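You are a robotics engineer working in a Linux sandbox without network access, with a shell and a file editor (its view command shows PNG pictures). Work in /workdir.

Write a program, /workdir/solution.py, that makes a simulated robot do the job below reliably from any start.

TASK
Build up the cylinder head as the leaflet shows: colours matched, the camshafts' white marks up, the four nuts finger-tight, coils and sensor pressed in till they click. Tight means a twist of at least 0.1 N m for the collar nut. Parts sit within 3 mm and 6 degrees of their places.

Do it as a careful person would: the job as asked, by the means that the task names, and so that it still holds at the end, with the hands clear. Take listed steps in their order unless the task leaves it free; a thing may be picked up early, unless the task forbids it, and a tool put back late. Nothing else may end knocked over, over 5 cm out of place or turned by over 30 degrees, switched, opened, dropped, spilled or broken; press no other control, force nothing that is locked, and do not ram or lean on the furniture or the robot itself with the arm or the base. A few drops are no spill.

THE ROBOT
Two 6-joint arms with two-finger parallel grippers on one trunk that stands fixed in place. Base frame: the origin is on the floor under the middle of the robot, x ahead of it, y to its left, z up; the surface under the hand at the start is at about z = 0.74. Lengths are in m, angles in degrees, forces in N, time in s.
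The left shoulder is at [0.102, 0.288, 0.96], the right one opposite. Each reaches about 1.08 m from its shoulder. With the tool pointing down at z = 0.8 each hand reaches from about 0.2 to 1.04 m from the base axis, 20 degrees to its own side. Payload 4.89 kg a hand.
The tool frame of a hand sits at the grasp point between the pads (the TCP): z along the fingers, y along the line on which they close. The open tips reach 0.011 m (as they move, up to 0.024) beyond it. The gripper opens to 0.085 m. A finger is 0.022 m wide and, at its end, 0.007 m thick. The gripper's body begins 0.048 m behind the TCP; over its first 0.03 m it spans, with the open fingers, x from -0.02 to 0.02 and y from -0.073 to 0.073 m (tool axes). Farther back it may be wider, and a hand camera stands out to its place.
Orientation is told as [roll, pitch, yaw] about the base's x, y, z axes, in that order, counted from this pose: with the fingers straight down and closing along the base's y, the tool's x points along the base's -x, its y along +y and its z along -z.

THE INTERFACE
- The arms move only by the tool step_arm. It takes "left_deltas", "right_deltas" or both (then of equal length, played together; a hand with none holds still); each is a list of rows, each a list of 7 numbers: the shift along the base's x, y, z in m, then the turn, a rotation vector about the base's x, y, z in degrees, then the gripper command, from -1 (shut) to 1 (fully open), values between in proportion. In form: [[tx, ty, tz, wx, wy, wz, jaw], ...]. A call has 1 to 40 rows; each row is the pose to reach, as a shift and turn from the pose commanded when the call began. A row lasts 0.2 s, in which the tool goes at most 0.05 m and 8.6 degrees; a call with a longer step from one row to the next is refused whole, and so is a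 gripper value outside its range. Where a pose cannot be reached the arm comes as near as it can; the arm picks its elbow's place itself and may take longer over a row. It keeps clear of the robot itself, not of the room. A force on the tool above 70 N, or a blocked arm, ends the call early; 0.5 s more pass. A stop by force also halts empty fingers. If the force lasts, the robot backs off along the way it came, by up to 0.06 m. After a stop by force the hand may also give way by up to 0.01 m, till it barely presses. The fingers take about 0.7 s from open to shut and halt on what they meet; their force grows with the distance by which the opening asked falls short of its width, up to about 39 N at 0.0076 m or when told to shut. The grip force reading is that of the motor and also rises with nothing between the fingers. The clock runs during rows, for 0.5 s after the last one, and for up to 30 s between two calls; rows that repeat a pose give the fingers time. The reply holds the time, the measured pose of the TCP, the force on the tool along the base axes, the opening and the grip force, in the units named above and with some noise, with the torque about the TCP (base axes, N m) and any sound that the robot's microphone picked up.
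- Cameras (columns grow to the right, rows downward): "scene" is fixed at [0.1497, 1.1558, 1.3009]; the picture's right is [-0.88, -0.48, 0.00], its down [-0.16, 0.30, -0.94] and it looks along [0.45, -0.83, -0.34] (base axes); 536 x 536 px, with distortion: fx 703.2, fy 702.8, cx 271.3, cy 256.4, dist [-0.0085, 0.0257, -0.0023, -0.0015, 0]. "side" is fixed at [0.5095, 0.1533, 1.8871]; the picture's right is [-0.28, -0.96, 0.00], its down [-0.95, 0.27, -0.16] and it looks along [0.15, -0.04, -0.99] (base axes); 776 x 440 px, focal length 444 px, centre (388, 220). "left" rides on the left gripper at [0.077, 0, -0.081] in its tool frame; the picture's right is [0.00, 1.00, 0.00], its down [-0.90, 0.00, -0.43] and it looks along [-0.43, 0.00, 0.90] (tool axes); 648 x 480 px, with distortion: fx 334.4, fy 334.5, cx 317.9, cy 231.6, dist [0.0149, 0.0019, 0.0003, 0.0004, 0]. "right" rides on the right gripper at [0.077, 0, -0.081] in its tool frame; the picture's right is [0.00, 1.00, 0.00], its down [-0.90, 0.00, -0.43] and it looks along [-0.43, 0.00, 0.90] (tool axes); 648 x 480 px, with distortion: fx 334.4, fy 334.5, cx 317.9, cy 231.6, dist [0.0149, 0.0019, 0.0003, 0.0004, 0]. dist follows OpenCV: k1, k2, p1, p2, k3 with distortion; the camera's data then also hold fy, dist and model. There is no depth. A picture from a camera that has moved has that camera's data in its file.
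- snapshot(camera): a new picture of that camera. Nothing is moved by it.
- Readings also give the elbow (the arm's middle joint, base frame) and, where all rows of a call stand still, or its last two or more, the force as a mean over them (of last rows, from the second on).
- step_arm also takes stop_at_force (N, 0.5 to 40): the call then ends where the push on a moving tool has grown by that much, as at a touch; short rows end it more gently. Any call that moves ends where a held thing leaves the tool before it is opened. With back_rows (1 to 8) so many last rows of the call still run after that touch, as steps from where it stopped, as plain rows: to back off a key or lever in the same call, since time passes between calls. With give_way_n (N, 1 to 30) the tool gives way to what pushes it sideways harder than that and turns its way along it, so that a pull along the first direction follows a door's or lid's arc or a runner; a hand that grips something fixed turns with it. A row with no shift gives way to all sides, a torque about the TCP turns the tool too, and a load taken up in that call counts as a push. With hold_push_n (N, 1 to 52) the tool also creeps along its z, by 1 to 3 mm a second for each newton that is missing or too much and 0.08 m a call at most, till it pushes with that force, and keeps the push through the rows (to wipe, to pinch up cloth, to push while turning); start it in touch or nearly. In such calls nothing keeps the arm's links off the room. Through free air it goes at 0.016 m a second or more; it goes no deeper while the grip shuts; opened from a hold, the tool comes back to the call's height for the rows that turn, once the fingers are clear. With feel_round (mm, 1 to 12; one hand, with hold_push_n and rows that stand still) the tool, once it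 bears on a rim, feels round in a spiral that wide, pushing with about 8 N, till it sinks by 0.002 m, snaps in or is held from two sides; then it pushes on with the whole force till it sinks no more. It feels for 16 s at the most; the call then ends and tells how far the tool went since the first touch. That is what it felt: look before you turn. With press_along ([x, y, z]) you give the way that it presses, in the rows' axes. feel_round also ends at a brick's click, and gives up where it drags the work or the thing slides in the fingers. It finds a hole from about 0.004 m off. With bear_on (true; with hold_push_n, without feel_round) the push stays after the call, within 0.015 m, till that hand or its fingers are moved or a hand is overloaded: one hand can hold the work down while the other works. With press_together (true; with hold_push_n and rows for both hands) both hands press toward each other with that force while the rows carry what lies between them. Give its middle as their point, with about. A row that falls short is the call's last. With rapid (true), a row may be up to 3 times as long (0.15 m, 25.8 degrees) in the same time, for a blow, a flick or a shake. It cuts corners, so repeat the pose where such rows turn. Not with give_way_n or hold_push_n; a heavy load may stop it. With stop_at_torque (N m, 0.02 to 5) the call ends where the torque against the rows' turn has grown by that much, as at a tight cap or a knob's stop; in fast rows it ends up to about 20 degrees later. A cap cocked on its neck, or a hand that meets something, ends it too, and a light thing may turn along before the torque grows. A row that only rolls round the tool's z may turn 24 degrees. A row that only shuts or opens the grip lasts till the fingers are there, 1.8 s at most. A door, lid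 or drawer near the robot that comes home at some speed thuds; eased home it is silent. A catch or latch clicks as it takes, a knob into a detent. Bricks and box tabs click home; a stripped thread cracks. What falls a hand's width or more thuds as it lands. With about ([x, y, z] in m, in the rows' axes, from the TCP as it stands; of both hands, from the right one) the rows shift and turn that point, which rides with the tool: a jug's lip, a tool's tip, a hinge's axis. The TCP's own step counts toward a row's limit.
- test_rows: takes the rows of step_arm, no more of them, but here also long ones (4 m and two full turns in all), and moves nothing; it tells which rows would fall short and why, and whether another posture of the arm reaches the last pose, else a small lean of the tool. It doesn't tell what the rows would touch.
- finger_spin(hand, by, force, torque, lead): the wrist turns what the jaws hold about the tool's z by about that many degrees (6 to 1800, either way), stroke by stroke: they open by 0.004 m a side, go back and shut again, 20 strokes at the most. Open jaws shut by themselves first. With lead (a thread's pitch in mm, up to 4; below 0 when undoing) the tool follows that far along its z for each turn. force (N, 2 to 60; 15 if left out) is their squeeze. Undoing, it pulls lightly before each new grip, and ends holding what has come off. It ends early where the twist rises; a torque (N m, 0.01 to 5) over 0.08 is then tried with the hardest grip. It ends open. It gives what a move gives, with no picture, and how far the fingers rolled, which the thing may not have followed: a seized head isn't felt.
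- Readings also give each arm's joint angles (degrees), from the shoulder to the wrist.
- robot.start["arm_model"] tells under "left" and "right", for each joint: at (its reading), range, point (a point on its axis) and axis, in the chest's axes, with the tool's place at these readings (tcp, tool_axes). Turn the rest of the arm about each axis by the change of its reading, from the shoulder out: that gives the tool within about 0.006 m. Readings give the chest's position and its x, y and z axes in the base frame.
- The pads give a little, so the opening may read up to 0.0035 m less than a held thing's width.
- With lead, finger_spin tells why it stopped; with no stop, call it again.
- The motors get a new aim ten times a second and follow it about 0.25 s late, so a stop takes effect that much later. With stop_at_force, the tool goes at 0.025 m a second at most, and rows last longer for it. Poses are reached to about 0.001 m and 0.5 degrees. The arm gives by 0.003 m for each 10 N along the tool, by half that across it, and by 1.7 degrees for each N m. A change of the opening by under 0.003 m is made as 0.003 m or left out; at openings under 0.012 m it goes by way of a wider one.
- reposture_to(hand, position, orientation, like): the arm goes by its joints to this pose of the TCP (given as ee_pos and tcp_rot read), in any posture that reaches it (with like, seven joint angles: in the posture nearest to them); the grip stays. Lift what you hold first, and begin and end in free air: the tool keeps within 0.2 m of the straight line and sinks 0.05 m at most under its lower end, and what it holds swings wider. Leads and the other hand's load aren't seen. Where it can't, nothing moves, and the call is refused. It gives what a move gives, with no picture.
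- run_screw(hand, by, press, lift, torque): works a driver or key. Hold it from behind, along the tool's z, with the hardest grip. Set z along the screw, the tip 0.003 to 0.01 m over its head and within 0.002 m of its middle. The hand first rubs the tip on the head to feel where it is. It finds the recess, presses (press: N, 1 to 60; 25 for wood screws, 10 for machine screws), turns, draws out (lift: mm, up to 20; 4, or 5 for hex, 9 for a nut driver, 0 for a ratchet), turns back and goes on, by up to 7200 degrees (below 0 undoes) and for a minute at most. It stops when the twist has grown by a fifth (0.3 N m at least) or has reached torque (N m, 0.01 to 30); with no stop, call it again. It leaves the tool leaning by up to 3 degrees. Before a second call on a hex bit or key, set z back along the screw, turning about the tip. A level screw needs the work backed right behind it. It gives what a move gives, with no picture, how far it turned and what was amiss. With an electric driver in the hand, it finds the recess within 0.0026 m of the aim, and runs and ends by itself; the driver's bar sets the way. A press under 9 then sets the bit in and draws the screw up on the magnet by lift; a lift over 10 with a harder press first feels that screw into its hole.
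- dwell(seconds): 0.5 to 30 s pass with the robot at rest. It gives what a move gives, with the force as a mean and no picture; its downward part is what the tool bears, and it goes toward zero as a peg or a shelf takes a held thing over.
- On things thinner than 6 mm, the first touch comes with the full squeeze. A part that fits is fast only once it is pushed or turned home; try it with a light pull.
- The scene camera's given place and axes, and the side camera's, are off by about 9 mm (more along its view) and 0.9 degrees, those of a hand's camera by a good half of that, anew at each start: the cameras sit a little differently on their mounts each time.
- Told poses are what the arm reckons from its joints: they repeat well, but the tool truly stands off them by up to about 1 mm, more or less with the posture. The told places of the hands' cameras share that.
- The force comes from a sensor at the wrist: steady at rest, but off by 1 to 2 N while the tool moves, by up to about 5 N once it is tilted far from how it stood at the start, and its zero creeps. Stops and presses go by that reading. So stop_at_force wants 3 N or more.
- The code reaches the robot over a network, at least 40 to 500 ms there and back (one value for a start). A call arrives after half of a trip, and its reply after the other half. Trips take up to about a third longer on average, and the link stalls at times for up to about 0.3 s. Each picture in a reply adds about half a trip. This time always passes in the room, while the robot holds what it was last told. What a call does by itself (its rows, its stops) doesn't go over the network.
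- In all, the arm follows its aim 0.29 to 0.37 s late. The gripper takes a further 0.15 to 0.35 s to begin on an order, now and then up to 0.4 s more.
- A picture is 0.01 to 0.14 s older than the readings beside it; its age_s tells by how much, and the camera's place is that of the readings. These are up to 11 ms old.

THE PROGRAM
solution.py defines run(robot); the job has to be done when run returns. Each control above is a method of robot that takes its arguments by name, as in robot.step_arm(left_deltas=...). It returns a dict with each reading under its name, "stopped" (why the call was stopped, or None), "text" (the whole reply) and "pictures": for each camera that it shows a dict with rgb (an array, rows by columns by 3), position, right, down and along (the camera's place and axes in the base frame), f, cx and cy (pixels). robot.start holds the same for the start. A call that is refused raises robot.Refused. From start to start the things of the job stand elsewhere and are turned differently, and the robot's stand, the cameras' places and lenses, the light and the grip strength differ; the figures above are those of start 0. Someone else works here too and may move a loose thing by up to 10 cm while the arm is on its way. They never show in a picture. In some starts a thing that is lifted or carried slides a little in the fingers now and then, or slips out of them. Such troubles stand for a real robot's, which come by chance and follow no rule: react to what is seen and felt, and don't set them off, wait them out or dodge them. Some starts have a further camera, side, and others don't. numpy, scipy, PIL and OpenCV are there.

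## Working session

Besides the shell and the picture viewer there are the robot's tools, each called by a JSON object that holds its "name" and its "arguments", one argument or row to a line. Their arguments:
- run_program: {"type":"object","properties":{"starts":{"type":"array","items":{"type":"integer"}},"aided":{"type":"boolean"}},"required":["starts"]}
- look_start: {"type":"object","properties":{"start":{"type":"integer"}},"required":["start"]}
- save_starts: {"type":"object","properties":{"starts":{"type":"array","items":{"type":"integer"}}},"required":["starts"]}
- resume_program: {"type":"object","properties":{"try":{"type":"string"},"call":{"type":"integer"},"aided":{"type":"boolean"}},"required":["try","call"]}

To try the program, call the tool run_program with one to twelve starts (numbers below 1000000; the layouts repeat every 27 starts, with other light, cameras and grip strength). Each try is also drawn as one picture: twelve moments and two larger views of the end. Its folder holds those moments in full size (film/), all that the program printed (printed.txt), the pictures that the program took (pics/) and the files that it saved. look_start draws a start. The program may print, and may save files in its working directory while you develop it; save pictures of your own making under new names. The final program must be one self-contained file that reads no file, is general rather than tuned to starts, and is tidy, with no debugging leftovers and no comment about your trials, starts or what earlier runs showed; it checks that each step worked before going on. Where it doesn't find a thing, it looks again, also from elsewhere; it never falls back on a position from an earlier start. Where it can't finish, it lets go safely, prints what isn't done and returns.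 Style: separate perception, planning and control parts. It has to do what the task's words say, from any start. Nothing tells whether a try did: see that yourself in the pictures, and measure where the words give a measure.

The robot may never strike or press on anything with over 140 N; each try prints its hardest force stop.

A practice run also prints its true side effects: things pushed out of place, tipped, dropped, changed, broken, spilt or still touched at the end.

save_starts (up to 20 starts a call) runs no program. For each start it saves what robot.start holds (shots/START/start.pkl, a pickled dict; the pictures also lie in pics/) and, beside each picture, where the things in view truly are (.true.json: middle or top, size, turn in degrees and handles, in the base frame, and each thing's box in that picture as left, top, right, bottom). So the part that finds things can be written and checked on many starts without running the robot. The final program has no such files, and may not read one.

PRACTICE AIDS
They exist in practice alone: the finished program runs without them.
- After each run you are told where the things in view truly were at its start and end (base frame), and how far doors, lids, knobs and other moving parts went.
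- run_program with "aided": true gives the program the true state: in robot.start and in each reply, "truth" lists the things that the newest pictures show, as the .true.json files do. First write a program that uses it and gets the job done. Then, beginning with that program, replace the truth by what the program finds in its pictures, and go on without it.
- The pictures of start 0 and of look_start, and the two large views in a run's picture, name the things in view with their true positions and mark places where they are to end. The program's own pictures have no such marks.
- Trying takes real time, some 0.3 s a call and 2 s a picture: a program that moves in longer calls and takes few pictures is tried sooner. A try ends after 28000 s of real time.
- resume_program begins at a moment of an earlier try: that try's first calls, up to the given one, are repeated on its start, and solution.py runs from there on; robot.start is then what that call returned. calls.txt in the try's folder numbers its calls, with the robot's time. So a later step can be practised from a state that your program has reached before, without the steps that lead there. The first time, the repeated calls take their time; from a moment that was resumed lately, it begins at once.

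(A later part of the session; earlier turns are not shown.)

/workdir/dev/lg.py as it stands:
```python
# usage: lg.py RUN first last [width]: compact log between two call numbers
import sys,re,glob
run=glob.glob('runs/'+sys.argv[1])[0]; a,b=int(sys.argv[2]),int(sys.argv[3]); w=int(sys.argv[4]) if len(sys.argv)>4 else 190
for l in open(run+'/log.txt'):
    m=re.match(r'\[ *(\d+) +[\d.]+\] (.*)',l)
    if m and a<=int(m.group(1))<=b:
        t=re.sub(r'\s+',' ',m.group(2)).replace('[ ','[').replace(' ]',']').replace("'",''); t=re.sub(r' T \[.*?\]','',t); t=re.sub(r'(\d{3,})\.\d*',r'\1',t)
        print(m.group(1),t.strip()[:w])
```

```bash
cd /workdir; cat src/60_arm.py src/53_carrying.py src/54_views.py; cat dev/harness.py; cat dev/sum.py
```

```text
# ======================================================================================
# CONTROL: one arm with its gripper and camera
# ======================================================================================

class Trouble(Exception):
    """A step did not work as planned. The greater its weight, the less is to be hoped from trying again."""

    def __init__(self, text, weight=1):
        super().__init__(text)
        self.weight = weight
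        log('TROUBLE', text)  #dev


class Arm:
    def __init__(self, robot, side):
        self.robot, self.side = robot, side
        self.kinematics = Kinematics(robot.start, side)
        self.planner = Planner(self.kinematics)
        outward = turn(EZ, 45 * np.sign(self.kinematics.shoulder[1]))
        self.parking = pose(self.kinematics.shoulder + outward @ [0.38, 0, 0.22], outward @ TOOL_DOWN)
        self.offset, self.clicked = np.zeros(3), False
        self.take_in(robot.start)
        self.asked = self.opening
        self.mount = inverse(self.pose) @ camera_frame(robot.start["pictures"][side])
        self.gains = np.ones(3)
        self.load, self.barred = (), []

    def take_in(self, reply, aim=None):
        """Keeps the readings. Rows count from the commanded pose, which is not told: aim is the estimate of it."""
        def reading(name):
            return np.array(reply[f"{self.side}_{name}"], float)
        rotation = Rotation.from_euler("xyz", reading("tcp_rot"), degrees=True).as_matrix()
        self.pose = pose(reading("ee_pos") + self.offset, rotation @ TOOL_DOWN)
        self.force, self.torque = reading("force"), reading("ft_torque")
        self.opening = float(np.clip(reading("grip_width"), 0.0, FINGER_OPEN))
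        self.clicked |= any(sound in str(reply.get("heard")) for sound in ("snap", "click"))
        self.reply = reply  #dev
        if aim is None or not np.less(apart(aim, self.pose), (1.6 * MM, 1.0)).all():
            aim = self.pose
        self.aim = between(aim, self.pose, 0.15)

    def follow(self, poses, opening=None, hold=0, **options):
        """Moves through the poses, one to a row. Gives the reason if the motion was stopped."""
        if opening is not None:
            self.asked = opening
        jaw = float(np.clip(2 * self.asked / FINGER_OPEN - 1, -1, 1))
        poses = np.concatenate([poses, np.repeat(poses[-1:], hold, axis=0)])
        while len(poses):
            turns = turn_vector(poses[:, :3, :3] @ self.aim[:3, :3].T)
            count = min(40, *np.flatnonzero(np.linalg.norm(turns, axis=1) > 165) + 1, len(poses))
            rows = np.column_stack([poses[:, :3, 3] - self.aim[:3, 3], turns, np.full(len(poses), jaw)])
            try:
                reply = self.robot.step_arm(**{f"{self.side}_deltas": rows[:count].tolist()}, **options)
            except self.robot.Refused as refusal:
                return str(refusal)
            self.take_in(reply, None if reply["stopped"] else poses[count - 1])
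            poses = poses[count:]
            if reply["stopped"]:
                return reply["stopped"]
            if len(poses) and not np.less(apart(self.aim, poses[0]), (0.049, 8.5)).all():
                return "the arm fell short"
        return None

    def slide(self, target, step=0.03, **options):
        return self.follow(glide(self.aim, target, step=step), **options)

    def rise(self, height, step=0.015, **options):
        return self.follow(self.planner.drawn_in(glide(self.aim, shifted(self.aim, height * EZ), step=step), 2 * MM), **options)

    def withdraw(self):
        """Takes the open fingers off a part and up."""
        self.follow(self.planner.drawn_in(np.array([drawn_back(self.aim, height * MM) for height in (6, 18, 35, 45)]), 2 * MM))

    def close_in(self, target, height):
        """Comes down to the target as withdraw leaves it, feeling its way. Tells whether something was met."""
        way = np.concatenate([glide(self.aim, drawn_back(target, height), step=0.02),
                              [drawn_back(target, left) for left in np.linspace(height, 0, 6)[1:]]])
        return bool(self.follow(self.planner.drawn_in(way, MM), stop_at_force=5))

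    def settle(self, target, within=0.35 * MM):
        """Goes to the target, and takes out the level distance that the joints' friction leaves."""
        self.slide(target, hold=1)
        for _ in range(3):
            miss = (target[:3, 3] - self.pose[:3, 3]) * [1, 1, 0]
            if np.linalg.norm(miss) < within or self.follow(shifted(self.aim, 0.6 * miss)[None]):
                break

    def feel_down(self, depth, force, step):
        """Goes straight down by at most this depth, in steps. Tells whether something was met on the way."""
        drops = np.linspace(0, depth, int(np.ceil(depth / step)) + 1)[1:]
        return bool(self.follow(shifted(np.tile(self.aim, (len(drops), 1, 1)), -drops[:, None] * EZ), stop_at_force=force))

    def press(self, force, rows=3, **options):
        """Pushes straight down with this force."""
        return self.follow(self.aim[None], hold=rows - 1, hold_push_n=force, press_along=[0, 0, -1], **options)

    def spin(self, angle, **options):
        """Turns what the fingers hold, stroke by stroke. Gives how far, and whether the twist stopped it."""
        try:
            reply = self.robot.finger_spin(hand=self.side, by=angle, lead=np.sign(angle) * THREAD_PITCH / MM, **options)
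        except self.robot.Refused as refusal:
            return 0.0, str(refusal)
        self.take_in(reply)
        self.asked = self.opening
        return reply["fingers rolled"], reply["stopped"]

    def grip(self, opening):
        self.follow(self.aim[None], opening)

    @property
    def wrist(self):
        return self.kinematics.solve(self.pose)[0][5]

    def body(self):
        return hand_body(round(max(self.opening, self.asked), 3), self.load, 3 * MM)

    def misgivings(self, poses, within):
        """A cost for each time that something went wrong above or below these poses; less if farther off or turned otherwise."""
        costs = np.zeros(len(poses))
        for T in self.barred:
            distance = np.linalg.norm(poses[:, :2, 3] - T[:2, 3], axis=1)
            alike = np.einsum("nij,ij->n", poses[:, :3, :3], T[:3, :3]) > 2.9
            costs += 1.2 * (distance < within) * alike + 0.3 * (distance < within + 0.03)
        return costs

    def solids(self, T):
        """The room that this arm takes up with its tool at T, for the other one to keep out of."""
        points = [self.kinematics.shoulder, *self.kinematics.solve(T)[2], T[:3, 3]]
        return [bar((a - 0.07 * unit(b - a)) / MM, (b + 0.07 * unit(b - a)) / MM, 100) for a, b in zip(points, points[1:])]

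    def look(self):
        view = View(self.robot.snapshot(camera=self.side)["pictures"][self.side])
        view.arm, view.told_tool, view.opening = self, shifted(self.pose, -self.offset), self.opening
        return self.corrected(view)

    def corrected(self, view):
        """A view of this arm's camera, given what is known by now of the camera and the arm."""
        tips, links, _ = hand_solids(view.opening)
        view.tool = shifted(view.told_tool, self.offset)
        view.frame, view.screens = view.tool @ self.mount, moved(tips + links, view.tool)
        view.balance(self.gains)
        return view

    def shift_by(self, offset):
        """Takes into account that the tool truly stands this far off its told place."""
        self.pose, self.aim = shifted(np.array([self.pose, self.aim]), offset - self.offset)
        self.offset = offset


def carrying_turns(A, B, long_way):
    """Tool orientations from A's to B's that turn the load about the vertical and tip it no more than needed."""
    tip = swing(A[:3, :3] @ B[2, :3], EZ)
    yaw = heading(B[:3, :3] @ A[:3, :3].T @ tip.T @ EX)
    yaw -= 360.0 * np.sign(yaw) * long_way
    shares = np.linspace(0, 1, int(np.hypot(yaw, np.linalg.norm(turn_vector(tip))) / 10) + 2)
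    return turn(EZ, shares * yaw) @ Rotation.from_rotvec(np.outer(shares, turn_vector(tip)), degrees=True).as_matrix() @ A[:3, :3]


def cheapest_path(heights, risks, wrists, first, last, step):
    """The cheapest path between two nodes of a lattice of orientations and places, as indices; or None."""
    nodes = np.arange(heights.size).reshape(heights.shape)
    edges = []
    for turning, x, y in product((0, 1), (-1, 0, 1), (-1, 0, 1)):
        a = nodes[:len(nodes) - turning, 1:-1, 1:-1].ravel()
        b = a + (turning * nodes.shape[1] + x) * nodes.shape[2] + y
        length = step * np.linalg.norm([turning, x, y]) + np.abs(heights.take(a) - heights.take(b)) + 1e-6
        cost = length * (risks.take(a) + risks.take(b))
        edges.append(np.array([cost, a, b])[:, np.isfinite(cost) & (np.abs(wrists.take(a) - wrists.take(b)) < 60)])
    cost, a, b = np.concatenate(edges, axis=1)
    graph = csr_matrix((cost, (a.astype(int), b.astype(int))), shape=(nodes.size,) * 2)
    _, before = dijkstra(graph, indices=nodes[first], return_predecessors=True)
    path = [nodes[last]]
    while before[path[-1]] >= 0:
        path.append(before[path[-1]])
    return np.unravel_index(path[::-1], nodes.shape) if len(path) > 1 else None


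def low_way(arm, A, B, thing, hold, scene, obstacles):
    """A way to carry a part from tool pose A to B close over the bench, so that it can't fall far; or None."""
    step, gap, body = 10 * MM, 10 * MM, arm.body()
    middle = place(inverse(hold), thing.kind.middle)
    shape, load = body.points.reshape(-1, 3) - middle, place(inverse(hold), thing.kind.skin) - middle
    ends = np.array([place(A, middle), place(B, middle)])
    low, high = ends.min(0) - 0.16, ends.max(0) + 0.16
    places = np.stack(np.meshgrid(*(np.arange(low[i], high[i], step) for i in (0, 1)), [0.0], indexing="ij"), -1)[:, :, 0]
    first, last = (tuple(np.round((end - low)[:2] / step).astype(int)) for end in ends)
    relief = Relief(scene.obstacles(thing), low - 0.15, high + 0.15, step / 2, gap)
    ground = Relief(scene.obstacles(thing), low, high, step / 2).under(places)
    clutter = 4.0 * (maximum_filter(ground, 3) > scene.level + 3 * MM)
    brink = 1 + np.exp(np.clip(0.09 - scene.to_edge(places), -1, 0.12) / 0.03)
    for long_way in (False, True):
        turns = carrying_turns(A, B, long_way)
        heights = np.array([relief.bearing(places, shape @ R.T) for R in turns]) + MM
        falls = heights + (turns[:, 2] @ load.T).min(1)[:, None, None] - minimum_filter(ground, 3)
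        poses = pose(places + heights[..., None] * EZ - (turns @ middle)[:, None, None], turns[:, None, None])
        usable = arm.planner.reaches(poses, 2 * MM, 1.0)
        usable[0][first] = usable[-1][last] = True
        risks = np.where(usable, 1 + clutter + brink * np.maximum(falls, 0.0) / 0.015, np.inf)
        path = cheapest_path(heights, risks, arm.kinematics.solve(poses)[0][..., 5], (0, *first), (-1, *last), step)
        if path is not None:
            points = uniform_filter1d(places[path[1:]], 3, axis=0, mode="nearest")
            points[[0, -1]] = ends
            points[:, 2] = maximum_filter(heights[path], 3)
            points[[0, -1], 2] = np.maximum(points[[0, -1], 2], ends[:, 2])
            stops = np.concatenate([A[None], pose(points - turns[path[0]] @ middle, turns[path[0]]), B[None]])
            way = arm.planner.drawn_in(in_rows(stops, 0.016, 7.0), MM)
            if arm.planner.keeps_clear(np.concatenate([A[None], way]), body, obstacles, 0.0):
                return way
    return None


def in_rows(stops, step, turn_step):
    """A way through these poses, the first left out, in even rows of at most this length and turn."""
    sizes = [max(np.divide(apart(a, b), (step, turn_step))) + 1e-6 for a, b in zip(stops, stops[1:])]
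    marks = np.r_[0, np.cumsum(sizes)]
    rows = np.interp(np.linspace(0, marks[-1], int(marks[-1]) + 2)[1:], marks, np.arange(len(stops)))
    return np.array([between(stops[i], stops[i + 1], row - i) for row in rows for i in [min(int(row), len(stops) - 2)]])


def orientations(leans, spin_step=20):
    """Tool orientations with each of these leans, in eight directions, and with spins all round."""
    vectors = [lean * turn(EZ, way) @ EX for lean in leans for way in range(0, 360, 45 if lean else 360)]
    spins = np.arange(-180.0, 180.0, spin_step)
    return tool_rotation(np.repeat(vectors, len(spins), axis=0), np.tile(spins, len(vectors)))


VIEW_TURNS = orientations((0, 14, 28, 42))
VIEW_AIM = unit([0.0, -0.12, 1.0])


def best_view(arm, target, distances, obstacles, slant=10.0, wrist=None, avoid=()):
    """The tool pose from which the arm's camera best sees the target, and its cost; or None.

    slant is the wanted angle of the view from the vertical, wrist the wanted angle of the last
    joint, and avoid lists camera places that the view should differ from.
    """
    turns = np.tile(VIEW_TURNS, (len(distances), 1, 1))
    distance = np.repeat(distances, len(VIEW_TURNS))
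    sight = turns @ arm.mount[:3, :3] @ VIEW_AIM
    eyes = target - sight * distance[:, None]
    poses = pose(eyes - turns @ arm.mount[:3, 3], turns)
    wrists = arm.kinematics.solve(poses)[0][:, 5]
    wanted = arm.wrist if wrist is None else wrist
    cost = (np.abs(angle_between(sight, -EZ) - slant) / 10 + angle_between(turns[:, :, 2], -EZ) / 40
            + np.abs(wrists - wanted) / (120 if wrist is None else 15) + np.abs(distance - distances[0]) / 0.04)
    for eye in avoid:
        cost += np.maximum(30 - angle_between(sight, target - eye), 0) / 4
    cost += 2.0 * arm.misgivings(poses, 0.05)
    order = np.argsort(cost)
    order = order[arm.planner.reaches(poses[order], 15 * MM)]
    body = hand_body(FINGER_OPEN)
    for batch in np.array_split(order, len(order) // 40 + 1):
        for i in batch[arm.planner.clearance(poses[batch], body, obstacles, 0.02) > 0.012] if len(batch) else ():
            if not hidden(eyes[i], (target - 0.02 * sight[i])[None], [s for s in obstacles if s.distance(target) > 0]).any():
                return poses[i], cost[i]
    return None




# ---- development harness ----
import pickle as _pk, time as _tm, traceback as _tb, os as _os
np.set_printoptions(precision=2, suppress=True, linewidth=220)
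_LOG = open('log.txt', 'w'); _REC = []; _T0 = _tm.time(); _NOW = [0.0, 0]
def log(*a): print(f'[{_NOW[1]:3d} {_NOW[0]:6.1f}]', *a, file=_LOG, flush=True)
class _Robot:
    def __init__(s, r): s._r = r; s.start = r.start; s.Refused = r.Refused; s.truth = r.start.get('truth'); s.last = r.start
    def __getattr__(s, name):
        f = getattr(s._r, name)
        def call(**kw):
            if _tm.time() - _T0 > float(globals().get('_CAP') or 2400): raise SystemExit('time cap')
            try: rep = f(**kw)
            except s.Refused as e:
                _NOW[1] += 1; log('    . REFUSED', name, e); raise
            _NOW[1] += 1; _NOW[0] = rep.get('time_s', _NOW[0]); s.last = rep; s.truth = rep.get('truth') or s.truth
            if name not in ('snapshot', 'test_rows'):
                h = kw.get('hand') or ('left' if 'left_deltas' in kw else 'right' if 'right_deltas' in kw else (_JOB[0].active or _JOB[0].arms[0]).side)
                extra = [l for l in rep['text'].split('\n') if l and not l.startswith(('time_s', 'left_', 'right_', 'chest', 'left joints', 'right joints'))]
                rows = kw.get(h + '_deltas')
                log('    .', name.replace('step_arm', ''), h[0], len(rows) if rows else '', {k: (np.round(v, 2).tolist()) for k, v in kw.items() if 'deltas' not in k and k != 'hand'} or '', (np.array(rep[h + '_ee_pos']) * 1000).round(1), np.array(rep[h + '_tcp_rot']), 'F', np.array(rep[h + '_force']), 'T', np.array(rep[h + '_ft_torque']), 'w', round(rep[h + '_grip_width'] * 1000, 1), rep[h + '_finger_force'], ' | '.join(extra))
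            return rep
        return call
_look = Arm.look
def _look2(self):
    v = _look(self); v.index = len(_REC); j = _JOB[0]
    _REC.append(dict(side=self.side, tool=self.pose, opening=self.opening, mount=self.mount, gains=self.gains, call=_NOW[1], head=j.scene and j.scene.head, hold=j.hold if j.held else None, held=j.held and j.held.kind.name,
                     things=[(t.kind.name, t.pose, t.seat and t.seat.name) for t in j.scene.things if t is not j.held] if j.scene else [], truth=j.robot.truth))
    _pk.dump(_REC, open('rec.pkl', 'wb')); log('    . look', self.side, v.index)
    return v
Arm.look = _look2
_ROLLED = []; _JOB = [None]; _init = Job.__init__; _fill = Job.fill; _survey = Job.survey
_KINDS = {k.name: k for k in PARTS + [LEAFLET, BLOCK, CRADLE]}
def _init2(self, robot): _JOB[0] = self; _init(self, robot)
def _save(j, name):
    _pk.dump(dict(call=_NOW[1], start=j.robot.start, head=j.scene.head, bench=j.scene.bench, active=j.active and j.active.side, used=[a.side for a in j.arms],
                  things=[(t.kind.name, t.pose, t.seat and t.seat.name) for t in j.scene.things],
                  arms={a.side: dict(mount=a.mount, gains=a.gains, offset=a.offset, asked=a.asked, pose=a.pose, aim=a.aim, opening=a.opening) for a in j.all_arms}), open(f'state_{name}.pkl', 'wb'))
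def _fill2(self, seat):
    if self.is_done(seat): return
    _save(self, seat.name.replace(' ', '')); log('#### STATE before', seat.name, 'call', _NOW[1], 'real', round(_tm.time() - _T0))
    if seat.name == globals().get('_STOP'): raise SystemExit('stop')
    if globals().get('_ROLL') and seat.name in ('red camshaft', 'bridge 2', 'nut 4') and seat.name not in _ROLLED:
        _fill(self, seat); _ROLLED.append(seat.name); rng = np.random.default_rng(_NOW[1])
        cam = [t for t in self.scene.things if t.kind in CAMSHAFTS.values()][rng.integers(2)]; T = cam.pose
        for _ in range(rng.integers(1, 3)):
            angle = rng.choice([-1, 1]) * rng.uniform(8, 35) if _ == 0 else angle; cam.pose = T @ pose(R=turn(EZ, angle)); log('FORCED ROLL', cam.kind.name, round(angle))
            try: self.true_up(cam)
            except Trouble as t: log('TROUBLE in forced roll', t)
        cam.pose = T; return
    if not globals().get('_DROPS'): return _fill(self, seat)
    _LEFT[0] = 1
    try: _fill(self, seat)
    except Trouble as t: log('GAVE UP', t)
def _survey2(self):
    if not globals().get('_RESUME'):
        _survey(self); log('found', {k: k2.count - self.scene.missing(k2) for k, k2 in _KINDS.items() if self.scene.missing(k2)} or 'all', 'head', self.scene.head[:3, 3] * 1000, [a.offset * 1000 for a in self.arms]); return
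    st = _STATE; seats = {s.name: s for s in SEATS}; _NOW[1] = st['call']
    self.scene = Scene(st['head']); self.scene.bench = st['bench']; self.unknown = []
    for k, T, s in st['things']:
        self.scene.things.append(Thing(_KINDS[k], T)); self.scene.things[-1].seat = seats.get(s); self.scene.things[-1].finished = bool(s)
    for a in self.all_arms:
        a.__dict__.update(st['arms'][a.side]); a.aim = st['arms'][a.side].get('aim', a.pose)
        if a.side == st['active']: self.active = a
    self.arms = [a for a in self.all_arms if a.side in st['used']]
_spin = Job.screw_down; _SPUN = [0]; _LEFT = [0]; _RNG = [None]
def _spin2(self, thing):
    _SPUN[0] += 1
    if _SPUN[0] <= int(globals().get('_SPINS') or 4): return _spin(self, thing)
    self.active.spin(150); log('spin skipped'); self.active.grip(0.021); self.active.rise(0.045); thing.finished = True
_travel = Job.travel
def _travel2(self, arm, target, *without, opening=None, hold=1, way=None):
    if way is not None and _LEFT[0] and len(way) > 8:
        _RNG[0] = _RNG[0] or np.random.default_rng(int(self.robot.start['pictures']['left']['rgb'].sum()) + _NOW[1])
        high = (way[:, 2, 3] - way[0, 2, 3] > 0.02) * 4.0 + 1; high[:3] = 0; i = _RNG[0].choice(len(way), p=high / high.sum())
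        if _RNG[0].random() < float(_DROPS) and any(k in self.held.kind.name for k in (globals().get('_ONLY') or '').split(',')) and (self.held.kind.name not in ('blue tappet', 'red tappet') or _RNG[0].random() < 0.5):
            _LEFT[0] = 0; arm.follow(way[:max(i - 3, 1)]); arm.follow(way[max(i - 3, 1):i + 1], arm.opening + 0.007); arm.rise(0.03); arm.grip(0.0)
            log('FORCED DROP', self.held.kind.name, 'at height', round((place(way[i] @ inverse(self.hold), self.held.kind.skin)[:, 2].min() - self.scene.level) * 1000)); raise Trouble('forced')
        _LEFT[0] = 0
    return _travel(self, arm, target, *without, opening=opening, hold=hold, way=way)
Job.travel = _travel2
Job.screw_down = _spin2
Job.__init__, Job.fill, Job.survey = _init2, _fill2, _survey2
_run = run
def run(robot):
    global _STATE
    r = _Robot(robot)
    if globals().get('_RESUME'): _STATE = _pk.load(open(_RESUME, 'rb')); r.start = _STATE['start']
    try: _run(r)
    except BaseException:
        log(_tb.format_exc()); print(_tb.format_exc().strip().split(chr(10))[-1])
    log('real time', round(_tm.time() - _T0), 'cpu', round(_tm.process_time()))
# usage: sum.py [-v] RUN... : the troubles of runs, compactly
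import sys,glob,re
verbose='-v' in sys.argv; args=[a for a in sys.argv[1:] if a!='-v']
for run in sorted(sum((glob.glob(f'runs/{a}*') for a in args),[]),key=lambda r:(r[5:8],int(r.split('start')[1]))):
    L=open(run+'/log.txt').read().split('\n'); print('=====',run[5:],'layout',int(run.split('start')[1])%27)
    seat=''; shown=''; out=[]; seen={}
    for l in L:
        m=re.search(r'STATE before (.*) call',l)
        if m: seat=m.group(1)
        c=re.match(r'\[ *(\d+) ',l); c=c.group(1) if c else ''; t=l[l.find(']')+1:].strip()
        t=re.sub(r'\s+',' ',re.sub(r'(\d{2,})\.\d+',r'\1',t)).replace('[ ','[').replace(' ]',']')
        if t.startswith('. '):
            if not re.search(r'left the|slip|thud|REFUSED|fell|crack|passed its limit|blocked',l) or 'snap' in l: continue
            t=re.sub(r'; the commanded.*','',t[t.find(' w '):])[:130]
        elif not re.search(r'TROUBLE|FORCED|SHOVE|DROP|MISSED|SLID|FOUND|CANDID|GAVE|TRUE UP|FELT|Error|Trouble|real time|found|spun|final False|ODD|DRAG',l): continue
        if not verbose and re.search('CANDID|not where it had|DROPPED|ODD',t): continue
        if not verbose and seen.get((seat,re.sub(r'[-\d. ]+','',t)),0)>=3: continue
        if seat!=shown: out.append('\n #'+seat+':'); shown=seat
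        for k in ('blue ','red ','tappet ','camshaft ','bridge ','coil ','sensor '): t=t.replace(k,'') if k in seat+' ' and not t.startswith('FOUND') else t
        key=re.sub(r'[-\d. ]+','',t)
        if not verbose and out and seen.get((seat,key),0)>=3: continue
        seen[seat,key]=seen.get((seat,key),0)+1
        out.append(f' <{c}> '+t[:130].replace('the twist at the wrist rose to the torque asked for','twist'))
    print(''.join(out))
```

```bash
cd /workdir; python3 dev/lg.py 019_start104 0 2000 170 | grep -n -E "==|TROUBLE|DROP|FOUND|inspected|roll|TRUE UP|SHOVE" | tail -70
```

```text
87:83 inspected blue tappet [835 -156 751] [0. -0. 1.]
88:83 == blue tappet 1 left cost 1.9 final True lean 12 12 to [0. 0. 1.]
117:102 inspected blue tappet [629 -14.75 752] [-0. 0. 1.]
118:102 == blue tappet 2 right cost 0.5 final True lean 0 0 to [0. 0. 1.]
148:122 inspected blue tappet [754 408 752] [0. 0. 1.]
149:122 == blue tappet 3 left cost 1.3 final True lean 12 12 to [0. 0. 1.]
175:138 inspected blue tappet [628 395 752] [-0. 0. 1.]
176:138 == blue tappet 4 left cost 0.7 final True lean 0 0 to [0. 0. 1.]
206:158 inspected red tappet [927 94.38 752] [0. -0. 1.]
207:158 == red tappet 1 left cost 2.0 final True lean 12 12 to [0. 0. 1.]
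232:174 inspected red tappet [732 269 752] [-0. -0. 1.]
233:174 == red tappet 2 left cost 0.5 final True lean 0 0 to [0. 0. 1.]
262:193 inspected red tappet [665 254 752] [-0. -0.01 1.]
263:193 == red tappet 3 left cost 0.4 final True lean 0 0 to [0. 0. 1.]
303:222 FOUND red tappet [665 162 751] [-0.01 -0.02 1.] 0.77 stage 0
304:222 TROUBLE a red tappet had to be looked for
308:224 inspected red tappet [665 162 751] [-0. -0.02 1.]
309:224 == red tappet 4 left cost 0.4 final True lean 1 0 to [0. 0. 1.]
351:248 inspected blue camshaft [927 295 771] [1. -0.01 0.01]
352:248 == blue camshaft left cost 3.5 final True lean 1 0 to [1. 0. 0.]
366:258 FORCED DROP blue camshaft at height 111
367:258 TROUBLE forced
368:258 DROPPED blue camshaft [850 19.73 907]
385:272 FOUND blue camshaft [932 69.68 758] [-0.97 -0.21 0.08] 0.62 stage 0
386:272 TROUBLE a blue camshaft was not where it had been
392:276 inspected blue camshaft [932 69.53 758] [-0.95 -0.29 0.09]
393:276 SHOVE blue camshaft [932 69.53 758] [38.33 -11.43 0.] left 0.028 9
417:297 FOUND blue camshaft [969 58.37 758] [-0.98 -0.2 0.08] 0.64 stage 0
418:297 TROUBLE a blue camshaft was not where it had been
422:299 inspected cradle [889 306 755] [-0. -0. 1.]
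428:303 inspected blue camshaft [969 58.2 758] [-0.96 -0.26 0.08]
429:303 == blue camshaft left cost 7.2 final False lean 16 25 to [-0.57 -0.82 -0.]
451:319 inspected cradle [889 306 755] [0. 0. 1.]
457:323 inspected blue camshaft [928 308 771] [-0.29 -0.96 0.]
458:323 == blue camshaft left cost 5.7 final False lean 2 30 to [0.26 -0.97 0.]
479:338 inspected cradle [889 306 755] [0. 0. 1.]
485:342 inspected blue camshaft [927 308 771] [-0.41 -0.91 0.01]
486:342 == blue camshaft left cost 6.7 final False lean 9 30 to [0.26 -0.97 0.]
507:357 inspected cradle [888 306 755] [0. 0. 1.]
513:361 inspected blue camshaft [927 308 771] [-0.1 -1. 0.01]
514:361 == blue camshaft left cost 5.6 final False lean 6 15 to [0.26 -0.97 0.]
535:376 inspected cradle [887 306 755] [0. 0. 1.]
541:380 inspected blue camshaft [926 308 771] [0.48 -0.88 0.01]
542:380 == blue camshaft left cost 7.0 final False lean 6 11 to [0.64 -0.77 0.]
565:397 inspected cradle [886 306 755] [0. 0. 1.]
572:402 inspected blue camshaft [925 296 770] [-0.15 -0.99 0.]
573:402 == blue camshaft left cost 6.0 final False lean 24 25 to [0.64 -0.77 -0.]
595:418 inspected cradle [886 306 755] [0. 0. 1.]
601:422 inspected blue camshaft [925 307 771] [0.55 -0.84 0.]
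602:422 == blue camshaft left cost 6.2 final False lean 6 11 to [0.64 -0.76 -0.]
625:439 inspected cradle [885 306 755] [0. 0. 1.]
632:444 inspected blue camshaft [923 296 771] [0.61 -0.79 0.01]
633:444 == blue camshaft left cost 3.3 final False lean 28 24 to [1. 0. 0.08]
656:461 inspected blue camshaft [724 313 758] [0.98 -0.16 0.08]
657:461 == blue camshaft left cost 3.3 final True lean 6 5 to [1. 0. 0.]
682:478 roll 0.4971169574285419
690:483 inspected red camshaft [852 304 771] [1. -0. 0.]
691:483 == red camshaft left cost 2.3 final True lean 16 16 to [1. 0. 0.]
705:493 FORCED DROP red camshaft at height 111
706:493 TROUBLE forced
707:493 DROPPED red camshaft [731 19.25 908]
723:506 FOUND red camshaft [674 34.95 758] [0.59 -0.8 0.08] 0.56 stage 0
724:506 TROUBLE a red camshaft was not where it had been
729:509 inspected cradle [886 306 755] [-0. -0. 1.]
735:513 inspected red camshaft [674 34.82 757] [0.57 -0.82 0.08]
736:513 == red camshaft left cost 3.6 final False lean 39 17 to [1. -0. 0.]
759:530 inspected red camshaft [851 303 771] [1. 0.01 0.]
760:530 == red camshaft left cost 2.3 final True lean 15 16 to [1. 0. 0.]
782:544 roll 2.5687460649579865
```

```bash
cd /workdir; python3 dev/lg.py 019_start104 428 640 150 | grep -E "look l|look r|==|inspected blue|in hand" | cut -c1-140 | head -80; cat dev/pics.py
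```

```text
432 . look left 119
432 in hand [-0.26 0.18 0.11 0.01 -1.76 -0.44] q 0.65 89 36 wide [-0.45 0.17 0.31 0.02 -2.32 -0.45] 0.71 89 41
439 . look left 120
442 . look left 121
444 . look left 122
444 inspected blue camshaft [923 296 771] [0.61 -0.79 0.01]
444 == blue camshaft left cost 3.3 final False lean 28 24 to [1. 0. 0.08]
447 . look left 123
452 . look left 124
452 in hand [-0.2 0.26 0.55 0.01 0.66 -0.03] q 0.59 95 32 wide [-0.24 0.28 0.64 0.03 0.62 -0.04] 0.6 96 33
459 . look left 125
461 . look left 126
461 inspected blue camshaft [724 313 758] [0.98 -0.16 0.08]
461 == blue camshaft left cost 3.3 final True lean 6 5 to [1. 0. 0.]
464 . look left 127
470 . look left 128
470 in hand [0.38 0.15 -0.03 -0.01 -0.34 -0.13] q 0.56 99 31 wide [0.42 0.17 -0.05 -0.03 -0.39 -0.15] 0.58 99 33
478 . look left 129
481 . look left 130
483 . look left 131
483 == red camshaft left cost 2.3 final True lean 16 16 to [1. 0. 0.]
486 . look left 132
497 . look left 133
499 . look left 134
502 . look right 135
504 . look right 136
506 . look right 137
509 . look left 138
511 . look left 139
513 . look left 140
513 == red camshaft left cost 3.6 final False lean 39 17 to [1. -0. 0.]
516 . look left 141
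521 . look left 142
521 in hand [0.08 0.03 0.13 -0. -0.95 -0.09] q 0.65 96 39 wide [-0.73 -0.02 1.2 0.01 -1.81 -0.05] 0.66 96 40
528 . look left 143
530 . look left 144
530 == red camshaft left cost 2.3 final True lean 15 16 to [1. 0. 0.]
533 . look left 145
538 . look left 146
538 in hand [0.62 0.07 -0.09 -0. -0.24 -0.03] q 0.58 95 31 wide [-0.91 0.11 1.62 -0.02 -3.02 -0.03] 0.62 100 37
544 . look left 147
# usage: pics.py RUN cols scale idx... : pictures of a run by look index, with known things drawn (suffix d), cropped (idx@x0,y0,x1,y1)
exec(open('dev/common.py').read())
run,cols,sc=glob.glob('runs/'+sys.argv[1])[0],int(sys.argv[2]),float(sys.argv[3]); ims=[]
for a in sys.argv[4:]:
    a,*c=a.split('@'); v=run_views(run,idx=[int(a.rstrip('d'))])[0]
    im=draw(v,[Thing(KINDS[k],T) for k,T,s in v.rec['things']] if a.endswith('d') else [],max(sc,1))
    if c: x0,y0,x1,y1=(int(int(q)*max(sc,1)) for q in c[0].split(',')); im=im[y0:y1,x0:x1]
    im=np.ascontiguousarray(cv2.resize(im,None,fx=min(sc,1),fy=min(sc,1),interpolation=cv2.INTER_AREA)); cv2.putText(im,a,(3,14),0,0.5,(255,255,0)); ims.append(im)
sheet(ims,cols,'pics/a.png')
```

```bash
cd /workdir; grep -n -E "look left|== blue cam|inspected blue cam" runs/019_start104/log.txt | sed -n '/\[30[0-9] /,/\[44[0-9] /p' | cut -c1-130 | head -70
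```

```text
424:[301  793.2]     . look left 86
426:[303  795.6]     . look left 87
428:[303  795.6] inspected blue camshaft [969.67  58.2  758.86] [-0.96 -0.26  0.08]
429:[303  795.6] == blue camshaft left cost 7.2 final False lean 16 25 to [-0.57 -0.82 -0.  ]
432:[306  820.1]     . look left 88
441:[312  837.9]     . look left 89
449:[319  866.1]     . look left 90
453:[321  868.3]     . look left 91
455:[323  871.1]     . look left 92
457:[323  871.1] inspected blue camshaft [928.08 308.88 771.65] [-0.29 -0.96  0.  ]
458:[323  871.1] == blue camshaft left cost 5.7 final False lean 2 30 to [ 0.26 -0.97  0.  ]
461:[326  893.6]     . look left 93
469:[331  904.3]     . look left 94
477:[338  929.8]     . look left 95
481:[340  932.0]     . look left 96
483:[342  934.7]     . look left 97
485:[342  934.7] inspected blue camshaft [927.63 308.91 771.73] [-0.41 -0.91  0.01]
486:[342  934.7] == blue camshaft left cost 6.7 final False lean 9 30 to [ 0.26 -0.97  0.  ]
489:[345  957.2]     . look left 98
497:[350  968.2]     . look left 99
505:[357  992.6]     . look left 100
509:[359  994.8]     . look left 101
511:[361  997.6]     . look left 102
513:[361  997.6] inspected blue camshaft [927.03 308.96 771.23] [-0.1  -1.    0.01]
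514:[361  997.6] == blue camshaft left cost 5.6 final False lean 6 15 to [ 0.26 -0.97  0.  ]
517:[364 1018.0]     . look left 103
525:[369 1028.3]     . look left 104
533:[376 1052.9]     . look left 105
537:[378 1055.1]     . look left 106
539:[380 1057.9]     . look left 107
541:[380 1057.9] inspected blue camshaft [926.11 308.8  771.96] [ 0.48 -0.88  0.01]
542:[380 1057.9] == blue camshaft left cost 7.0 final False lean 6 11 to [ 0.64 -0.77  0.  ]
546:[384 1080.1]     . look left 108
555:[390 1095.2]     . look left 109
563:[397 1115.0]     . look left 110
568:[400 1124.1]     . look left 111
570:[402 1126.5]     . look left 112
572:[402 1126.5] inspected blue camshaft [925.18 296.84 770.59] [-0.15 -0.99  0.  ]
573:[402 1126.5] == blue camshaft left cost 6.0 final False lean 24 25 to [ 0.64 -0.77 -0.  ]
576:[405 1144.7]     . look left 113
585:[411 1160.9]     . look left 114
593:[418 1181.0]     . look left 115
597:[420 1183.2]     . look left 116
599:[422 1186.0]     . look left 117
601:[422 1186.0] inspected blue camshaft [925.4  307.96 771.19] [ 0.55 -0.84  0.  ]
602:[422 1186.0] == blue camshaft left cost 6.2 final False lean 6 11 to [ 0.64 -0.76 -0.  ]
606:[426 1208.6]     . look left 118
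615:[432 1223.7]     . look left 119
623:[439 1243.5]     . look left 120
628:[442 1252.4]     . look left 121
```

```bash
cd /workdir; python3 dev/pics.py 019_start104 3 1 91d 92d 96d 97d 101d 102d
```

```text
(no output)
```

View /workdir/pics/a.png

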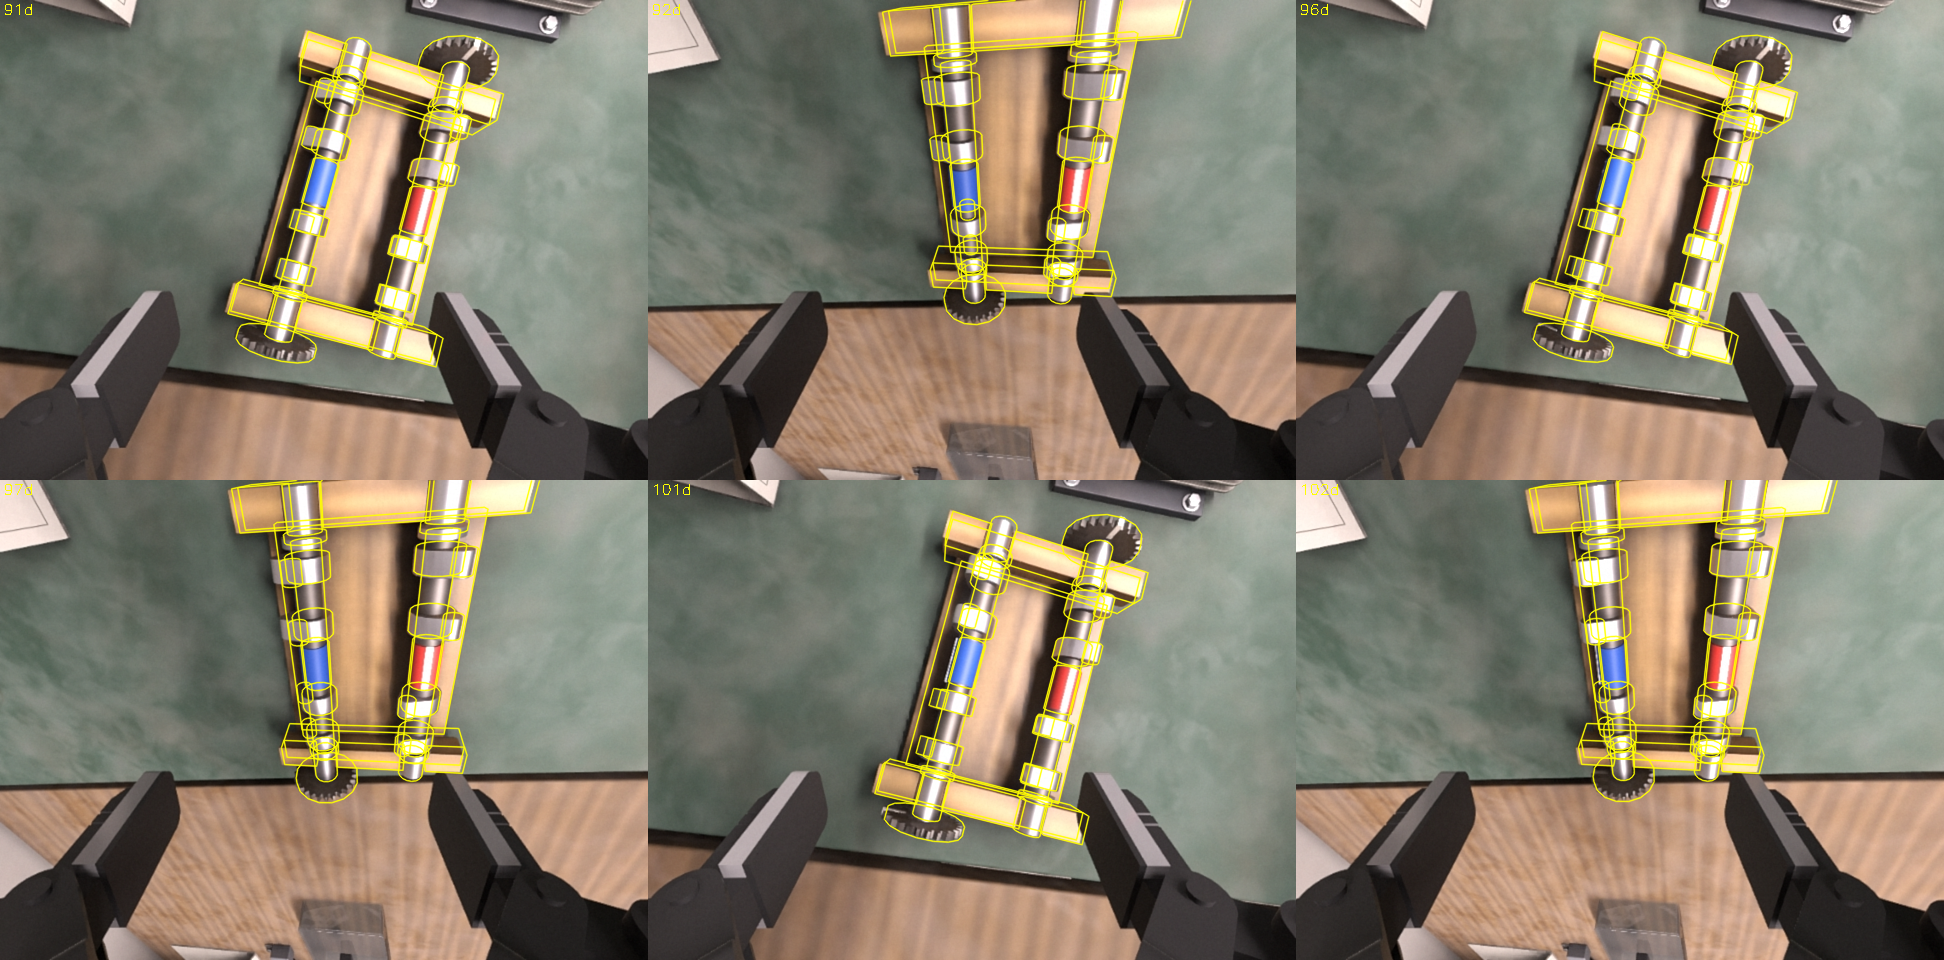

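```bash
cd /workdir; cat dev/common.py; grep -n -E "FORCED|CANDID|FOUND|TROUBLE|GAVE|look (l|r)" runs/019_start100/log.txt | sed -n '/FORCED/,$p' | cut -c1-140 | head -70
```

```text
import pickle,glob,sys,os,time,json
exec(''.join(open(f).read() for f in sorted(glob.glob('/workdir/src/*.py'))))
log=(lambda *a:print("   ",*a)) if os.environ.get("LOG") else lambda *a:None
np.set_printoptions(precision=2,suppress=True,linewidth=200)
def sheet(ims,cols,out):
    h=max(i.shape[0] for i in ims); w=max(i.shape[1] for i in ims)
    ims=[cv2.copyMakeBorder(np.ascontiguousarray(i),0,h-i.shape[0],0,w-i.shape[1],cv2.BORDER_CONSTANT) for i in ims]
    while len(ims)%cols: ims.append(np.zeros_like(ims[0]))
    cv2.imwrite(out,np.vstack([np.hstack(ims[i:i+cols]) for i in range(0,len(ims),cols)])[...,::-1])
def ortho(view,T,xr,yr,res=0.25,grid=10,gain=1.0):
    xs=np.arange(xr[0],xr[1]+1e-6,res); ys=np.arange(yr[1],yr[0]-1e-6,-res)
    P=np.stack(list(np.meshgrid(xs,ys))+[np.zeros((len(ys),len(xs)))],-1)*MM
    px=view.project(place(T,P)).astype(np.float32)
    im=np.clip(cv2.remap(view.raw,px,None,cv2.INTER_CUBIC)*gain,0,255).astype(np.uint8)
    if grid:
        o=im.copy()
        for x in np.arange(np.ceil(xr[0]/grid)*grid,xr[1],grid):
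            u=int(round((x-xr[0])/res)); cv2.line(o,(u,0),(u,im.shape[0]),(255,255,0),1); cv2.putText(im,f'{x:.0f}',(u+2,10),0,0.35,(0,255,255))
        for y in np.arange(np.ceil(yr[0]/grid)*grid,yr[1],grid):
            v=int(round((yr[1]-y)/res)); cv2.line(o,(0,v),(im.shape[1],v),(255,255,0),1); cv2.putText(im,f'{y:.0f}',(2,v-2),0,0.35,(0,255,255))
        im=cv2.addWeighted(im,0.7,o,0.3,0)
    return im
def overlay(view,items,sc=3,pad=15,crop=True,others=(),gain=1.0):
    im=cv2.resize(np.clip(view.raw*gain,0,255).astype(np.uint8),None,fx=sc,fy=sc,interpolation=cv2.INTER_CUBIC); allp=[]
    for model,T in items:
        m=Match(view,model,T,2,others); px=view.project(place(T,m.points)); e=m.errors(T); allp.append(px)
        for p,ee,w in zip(px,e,m.weights):
            cv2.circle(im,tuple(np.round(((p+0.5)*sc-0.5)*16).astype(int)),16,(0,255,0) if abs(ee)<0.8 and w>0.3 else (255,0,255),-1,cv2.LINE_AA,4)
    if crop and len(np.vstack(allp)):
        a=np.vstack(allp); lo=np.maximum(a.min(0)-pad,0).astype(int)*sc; hi=(a.max(0)+pad).astype(int)*sc
        im=im[lo[1]:hi[1],lo[0]:hi[0]]
    return im
def fit_dims(views,builder,dims,pose_of,spread,dspread=3.0,reaches=(5,4,3,2,2),others=(),fixed=()):
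    names=[k for k in dims if k not in fixed]; dims=dict(dims); x=np.zeros(len(spread)); n=len(x); tot=np.zeros(len(names))
    for reach in reaches:
        M=builder(**dims); T=pose_of(x); data=[]
        for v in views:
            eye=place(inverse(T),v.eye); P=outline_points(M.outlines,eye)[0]
            m=Match(v,M,T,reach,others)
            if not len(m.points): continue
            idx=np.array([np.argmin(np.linalg.norm(P-q,axis=1)) for q in m.points]); J=[]
            for k in names:
                for eps in(1e-4,-1e-4):
                    Q=outline_points(builder(**{**dims,k:dims[k]+eps}).outlines,eye)[0]
                    if len(Q)==len(P): break
                J.append((Q-P)[idx]/eps if len(Q)==len(P) else 0*P[idx])
            data.append((m,np.array(J)))
        def res(y):
            T=pose_of(y[:n])
            return np.concatenate([dot(m.view.project(place(T,m.points+np.tensordot(y[n:],J,1)))-m.edges,m.normals) for m,J in data])
        y,sd=robust_solve(res,np.concatenate([m.weights for m,J in data]),np.r_[spread,[dspread]*len(names)],np.r_[x,np.zeros(len(names))],0.45*reach)
        x=y[:n]
        for k,dv in zip(names,y[n:]): dims[k]+=dv
    print({k:round(float(v),2) for k,v in dims.items()},'x',x,'px',np.median(np.abs(res(y))).round(2))
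    return dims,pose_of(x)
def load0(pattern,run='runs/004_start0'):
    c=pickle.load(open('dev/cal1.pkl','rb')); out=[]
    fing=[box((-12,12),(s*42,s*60),(-60,12)) for s in(-1,1)]
    for f in sorted(glob.glob(f'{run}/{pattern}.pkl')):
        p=pickle.load(open(f,'rb')); F=c['frames'].get(f,camera_frame(p)@c['corr'][p['cam']])
        if f in c['frames']: F=c['H']['left']@inverse(c['H'][p['cam']])@F
        out.append(View(p,F,screens=moved(fing,pose(p['p'],p['R'])))); out[-1].pic=p
    return out,shifted(c['H']['left'],[0,0,0.0005])
def sweep(views,T,xr,yr,zs):
    o=[]
    for z in zs:
        ims=[]
        for v in views:
            g=cv2.cvtColor(ortho(v,T@pose([0,0,z*MM]),xr,yr,0.5,0),cv2.COLOR_RGB2GRAY).astype(np.float32)
            g=np.log(g+10); m=np.hypot(cv2.Sobel(g,-1,1,0),cv2.Sobel(g,-1,0,1)); ims.append(np.minimum(m,0.8))
        o.append(np.mean(np.mean(ims,0)**3))
    return zs[int(np.argmax(o))],np.array(o)
def run_views(run,cal=None,idx=None):
    rec=pickle.load(open(f'{run}/rec.pkl','rb')); files=[f for f in sorted(glob.glob(f'{run}/pics/*.png'),key=lambda f:int(os.path.basename(f).split('_')[0])) if '/000_' not in f]; out=[]
    for i,(r,f) in enumerate(zip(rec,files)):
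        if idx is not None and i not in idx: continue
        p=json.load(open(f[:-4]+'.json')); p['rgb']=cv2.imread(f)[...,::-1].copy()
        mount,gains=(cal[r['side']][0],cal[r['side']][2]) if cal and r['side'] in cal else (r['mount'],r['gains'])
        t,l,_=hand_solids(r['opening']); v=View(p,r['tool']@mount,gains,moved(t+l,r['tool'])); v.tool=r['tool']; v.side=r['side']; v.index=i; v.rec=r; out.append(v)
    return out
def truth(n):
    d={}
    for f in glob.glob(f'/workdir/shots/{n}/pics/*.true.json'):
        for t in json.load(open(f))['things']: d[(t['name'],tuple(t['centre']))]=t
    return list(d.values())
def surveys():
    for run in sorted(glob.glob('runs/00[56]_*'),key=lambda r:int(r.split('start')[1])):
        cal=pickle.load(open(f'{run}/cal.pkl','rb')); n=int(run.split('start')[1])
        H=list(cal.values())[-1][1].copy(); H[:3,3]=np.mean([c[1][:3,3] for c in cal.values()],0)
        yield n,run_views(run,cal),H
def draw(view,things,sc=1):
    im=cv2.resize(view.raw,None,fx=sc,fy=sc,interpolation=cv2.INTER_CUBIC)
    for t in things:
        for s in t.solids:
            P=s.corners()
            if ((P-view.eye)@view.frame[:3,2]).min()<0.03: continue
            cv2.polylines(im,[cv2.convexHull(np.int32(np.round(((view.project(P)+0.5)*sc-0.5)*16)))],True,(255,255,0),1,cv2.LINE_AA,4)
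    return im
KINDS={k.name:k for k in PARTS+[LEAFLET,BLOCK,CRADLE]}
class FakeRobot:
    def __init__(s,n): s.start=pickle.load(open(f'/workdir/shots/{n}/start.pkl','rb'))
def world(n):
    H,things,bench=pickle.load(open('dev/worlds.pkl','rb'))[n]; sc=Scene(H); sc.bench=bench; sc.things=[Thing(KINDS[k],T) for k,T in things]
    r=FakeRobot(n); return sc,[Arm(r,s) for s in('left','right')]
def state(f):
    st=pickle.load(open(f,'rb')); sc=Scene(st['head']); sc.bench=st['bench']; seats={s.name:s for s in SEATS}
    for k,T,s in st['things']: sc.things.append(Thing(KINDS[k],T)); sc.things[-1].seat=seats.get(s)
    class R: start=st['start']
    arms=[Arm(R,s) for s in('left','right')]
    for a in arms: a.__dict__.update(st['arms'][a.side])
    return sc,arms
TRUE_NAMES={'blue tappet':'blue-dot tappet','red tappet':'red-dot tappet','blue camshaft':'blue-band camshaft','red camshaft':'red-band camshaft','bridge':'bearing bridge','nut':'collar nut'}
def true_near(rec,name,p):
    c=[t for t in rec['truth'] or [] if t['name']==TRUE_NAMES.get(name)]
    return min(c,key=lambda t:np.linalg.norm(np.array(t['centre'])-p)) if c else None
def recs(run): return pickle.load(open(f'{run}/rec.pkl','rb'))
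def survey_views(run):
    """scan views, calibration views, later views of a run's survey, with the final calibration; and the head"""
    st=pickle.load(open(f'{run}/state_bluetappet1.pkl','rb')); R=recs(run); k=sum(r['call']<=st['call'] for r in R)
    V=run_views(run,{s:(a['mount'],None,a['gains']) for s,a in st['arms'].items()},range(k)); H=st['head']
    near=[i for i,v in enumerate(V) if np.linalg.norm(v.eye-H[:3,3])<0.32]
    for v in V[:near[-1]+1]:
        v.frame=shifted(v.frame,st['arms'][v.side]['offset'])
    return V[:near[0]],V[near[0]:near[-1]+1],V[near[-1]+1:],H
def survey_runs(): return sorted((os.path.dirname(f) for f in glob.glob('runs/*/state_bluetappet1.pkl')),key=lambda r:(r[5:8],int(r.split('start')[1])))
366:[242  539.0] FORCED DROP blue camshaft at height 111
367:[242  539.0] TROUBLE forced
372:[246  544.4]     . look left 67
376:[250  557.8]     . look right 68
379:[253  569.0]     . look left 69
380:[253  569.0] CANDIDATE blue camshaft [951.75  78.68 774.01] [-1.    0.   -0.02] 0.71
382:[255  585.8]     . look left 70
384:[257  589.3]     . look left 71
386:[257  589.3] FOUND blue camshaft [951.65  78.57 774.11] [ 0.45  0.89 -0.02] 0.61 stage 0
387:[257  589.3] TROUBLE a blue camshaft was not where it had been
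389:[259  598.1]     . look left 72
391:[261  600.7]     . look left 73
405:[272  636.3]     . look left 74
407:[274  639.2]     . look left 75
409:[276  642.7]     . look left 76
410:[276  642.7] CANDIDATE blue camshaft [1031.32  132.26  772.89] [ 1.    0.01 -0.05] 0.66
414:[280  665.6]     . look right 77
419:[285  684.9]     . look left 78
421:[285  684.9] FOUND blue camshaft [1031.11  132.05  773.2 ] [ 0.15  0.99 -0.03] 0.62 stage 0
422:[285  684.9] TROUBLE a blue camshaft was not where it had been
424:[287  696.0]     . look left 79
427:[289  698.4]     . look left 80
429:[291  701.4]     . look left 81
430:[291  701.4] TROUBLE a cradle was not where it had been
432:[293  711.7]     . look left 82
436:[295  715.5]     . look left 83
438:[297  717.8]     . look left 84
442:[299  723.4]     . look left 85
444:[301  726.3]     . look left 86
449:[306  744.3]     . look right 87
450:[306  744.3] CANDIDATE bridge [1017.02   42.16  749.47] [0.01 0.   1.  ] 0.91
454:[310  763.0]     . look left 88
457:[313  776.7]     . look right 89
459:[313  776.7] FOUND bridge [1017.19   41.94  749.3 ] [0.01 0.   1.  ] 0.9 stage 0
460:[313  776.7] TROUBLE a bridge was not where it had been
463:[316  797.6]     . look left 90
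467:[318  801.3]     . look left 91
469:[320  803.7]     . look left 92
475:[323  814.8]     . look left 93
483:[328  826.9]     . look left 94
491:[335  843.6]     . look left 95
495:[337  845.9]     . look left 96
497:[339  848.4]     . look left 97
503:[342  859.5]     . look left 98
511:[347  870.2]     . look left 99
519:[354  887.7]     . look left 100
523:[356  890.0]     . look left 101
525:[358  892.1]     . look left 102
531:[361  903.2]     . look left 103
539:[366  913.1]     . look left 104
547:[373  930.2]     . look left 105
551:[375  932.6]     . look left 106
553:[377  934.7]     . look left 107
559:[380  946.5]     . look left 108
567:[385  957.3]     . look left 109
575:[392  973.4]     . look left 110
579:[394  975.8]     . look left 111
581:[396  977.9]     . look left 112
588:[400  993.4]     . look left 113
596:[405 1006.9]     . look left 114
605:[412 1025.9]     . look right 115
607:[414 1028.2]     . look right 116
614:[418 1046.5]     . look left 117
622:[423 1060.4]     . look left 118
630:[428 1068.1]     . look left 119
635:[431 1072.0]     . look left 120
638:[434 1083.3]     . look right 121
652:[445 1103.7]     . look right 122
655:[448 1115.4]     . look left 123
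660:[450 1120.1]     . look left 124
```

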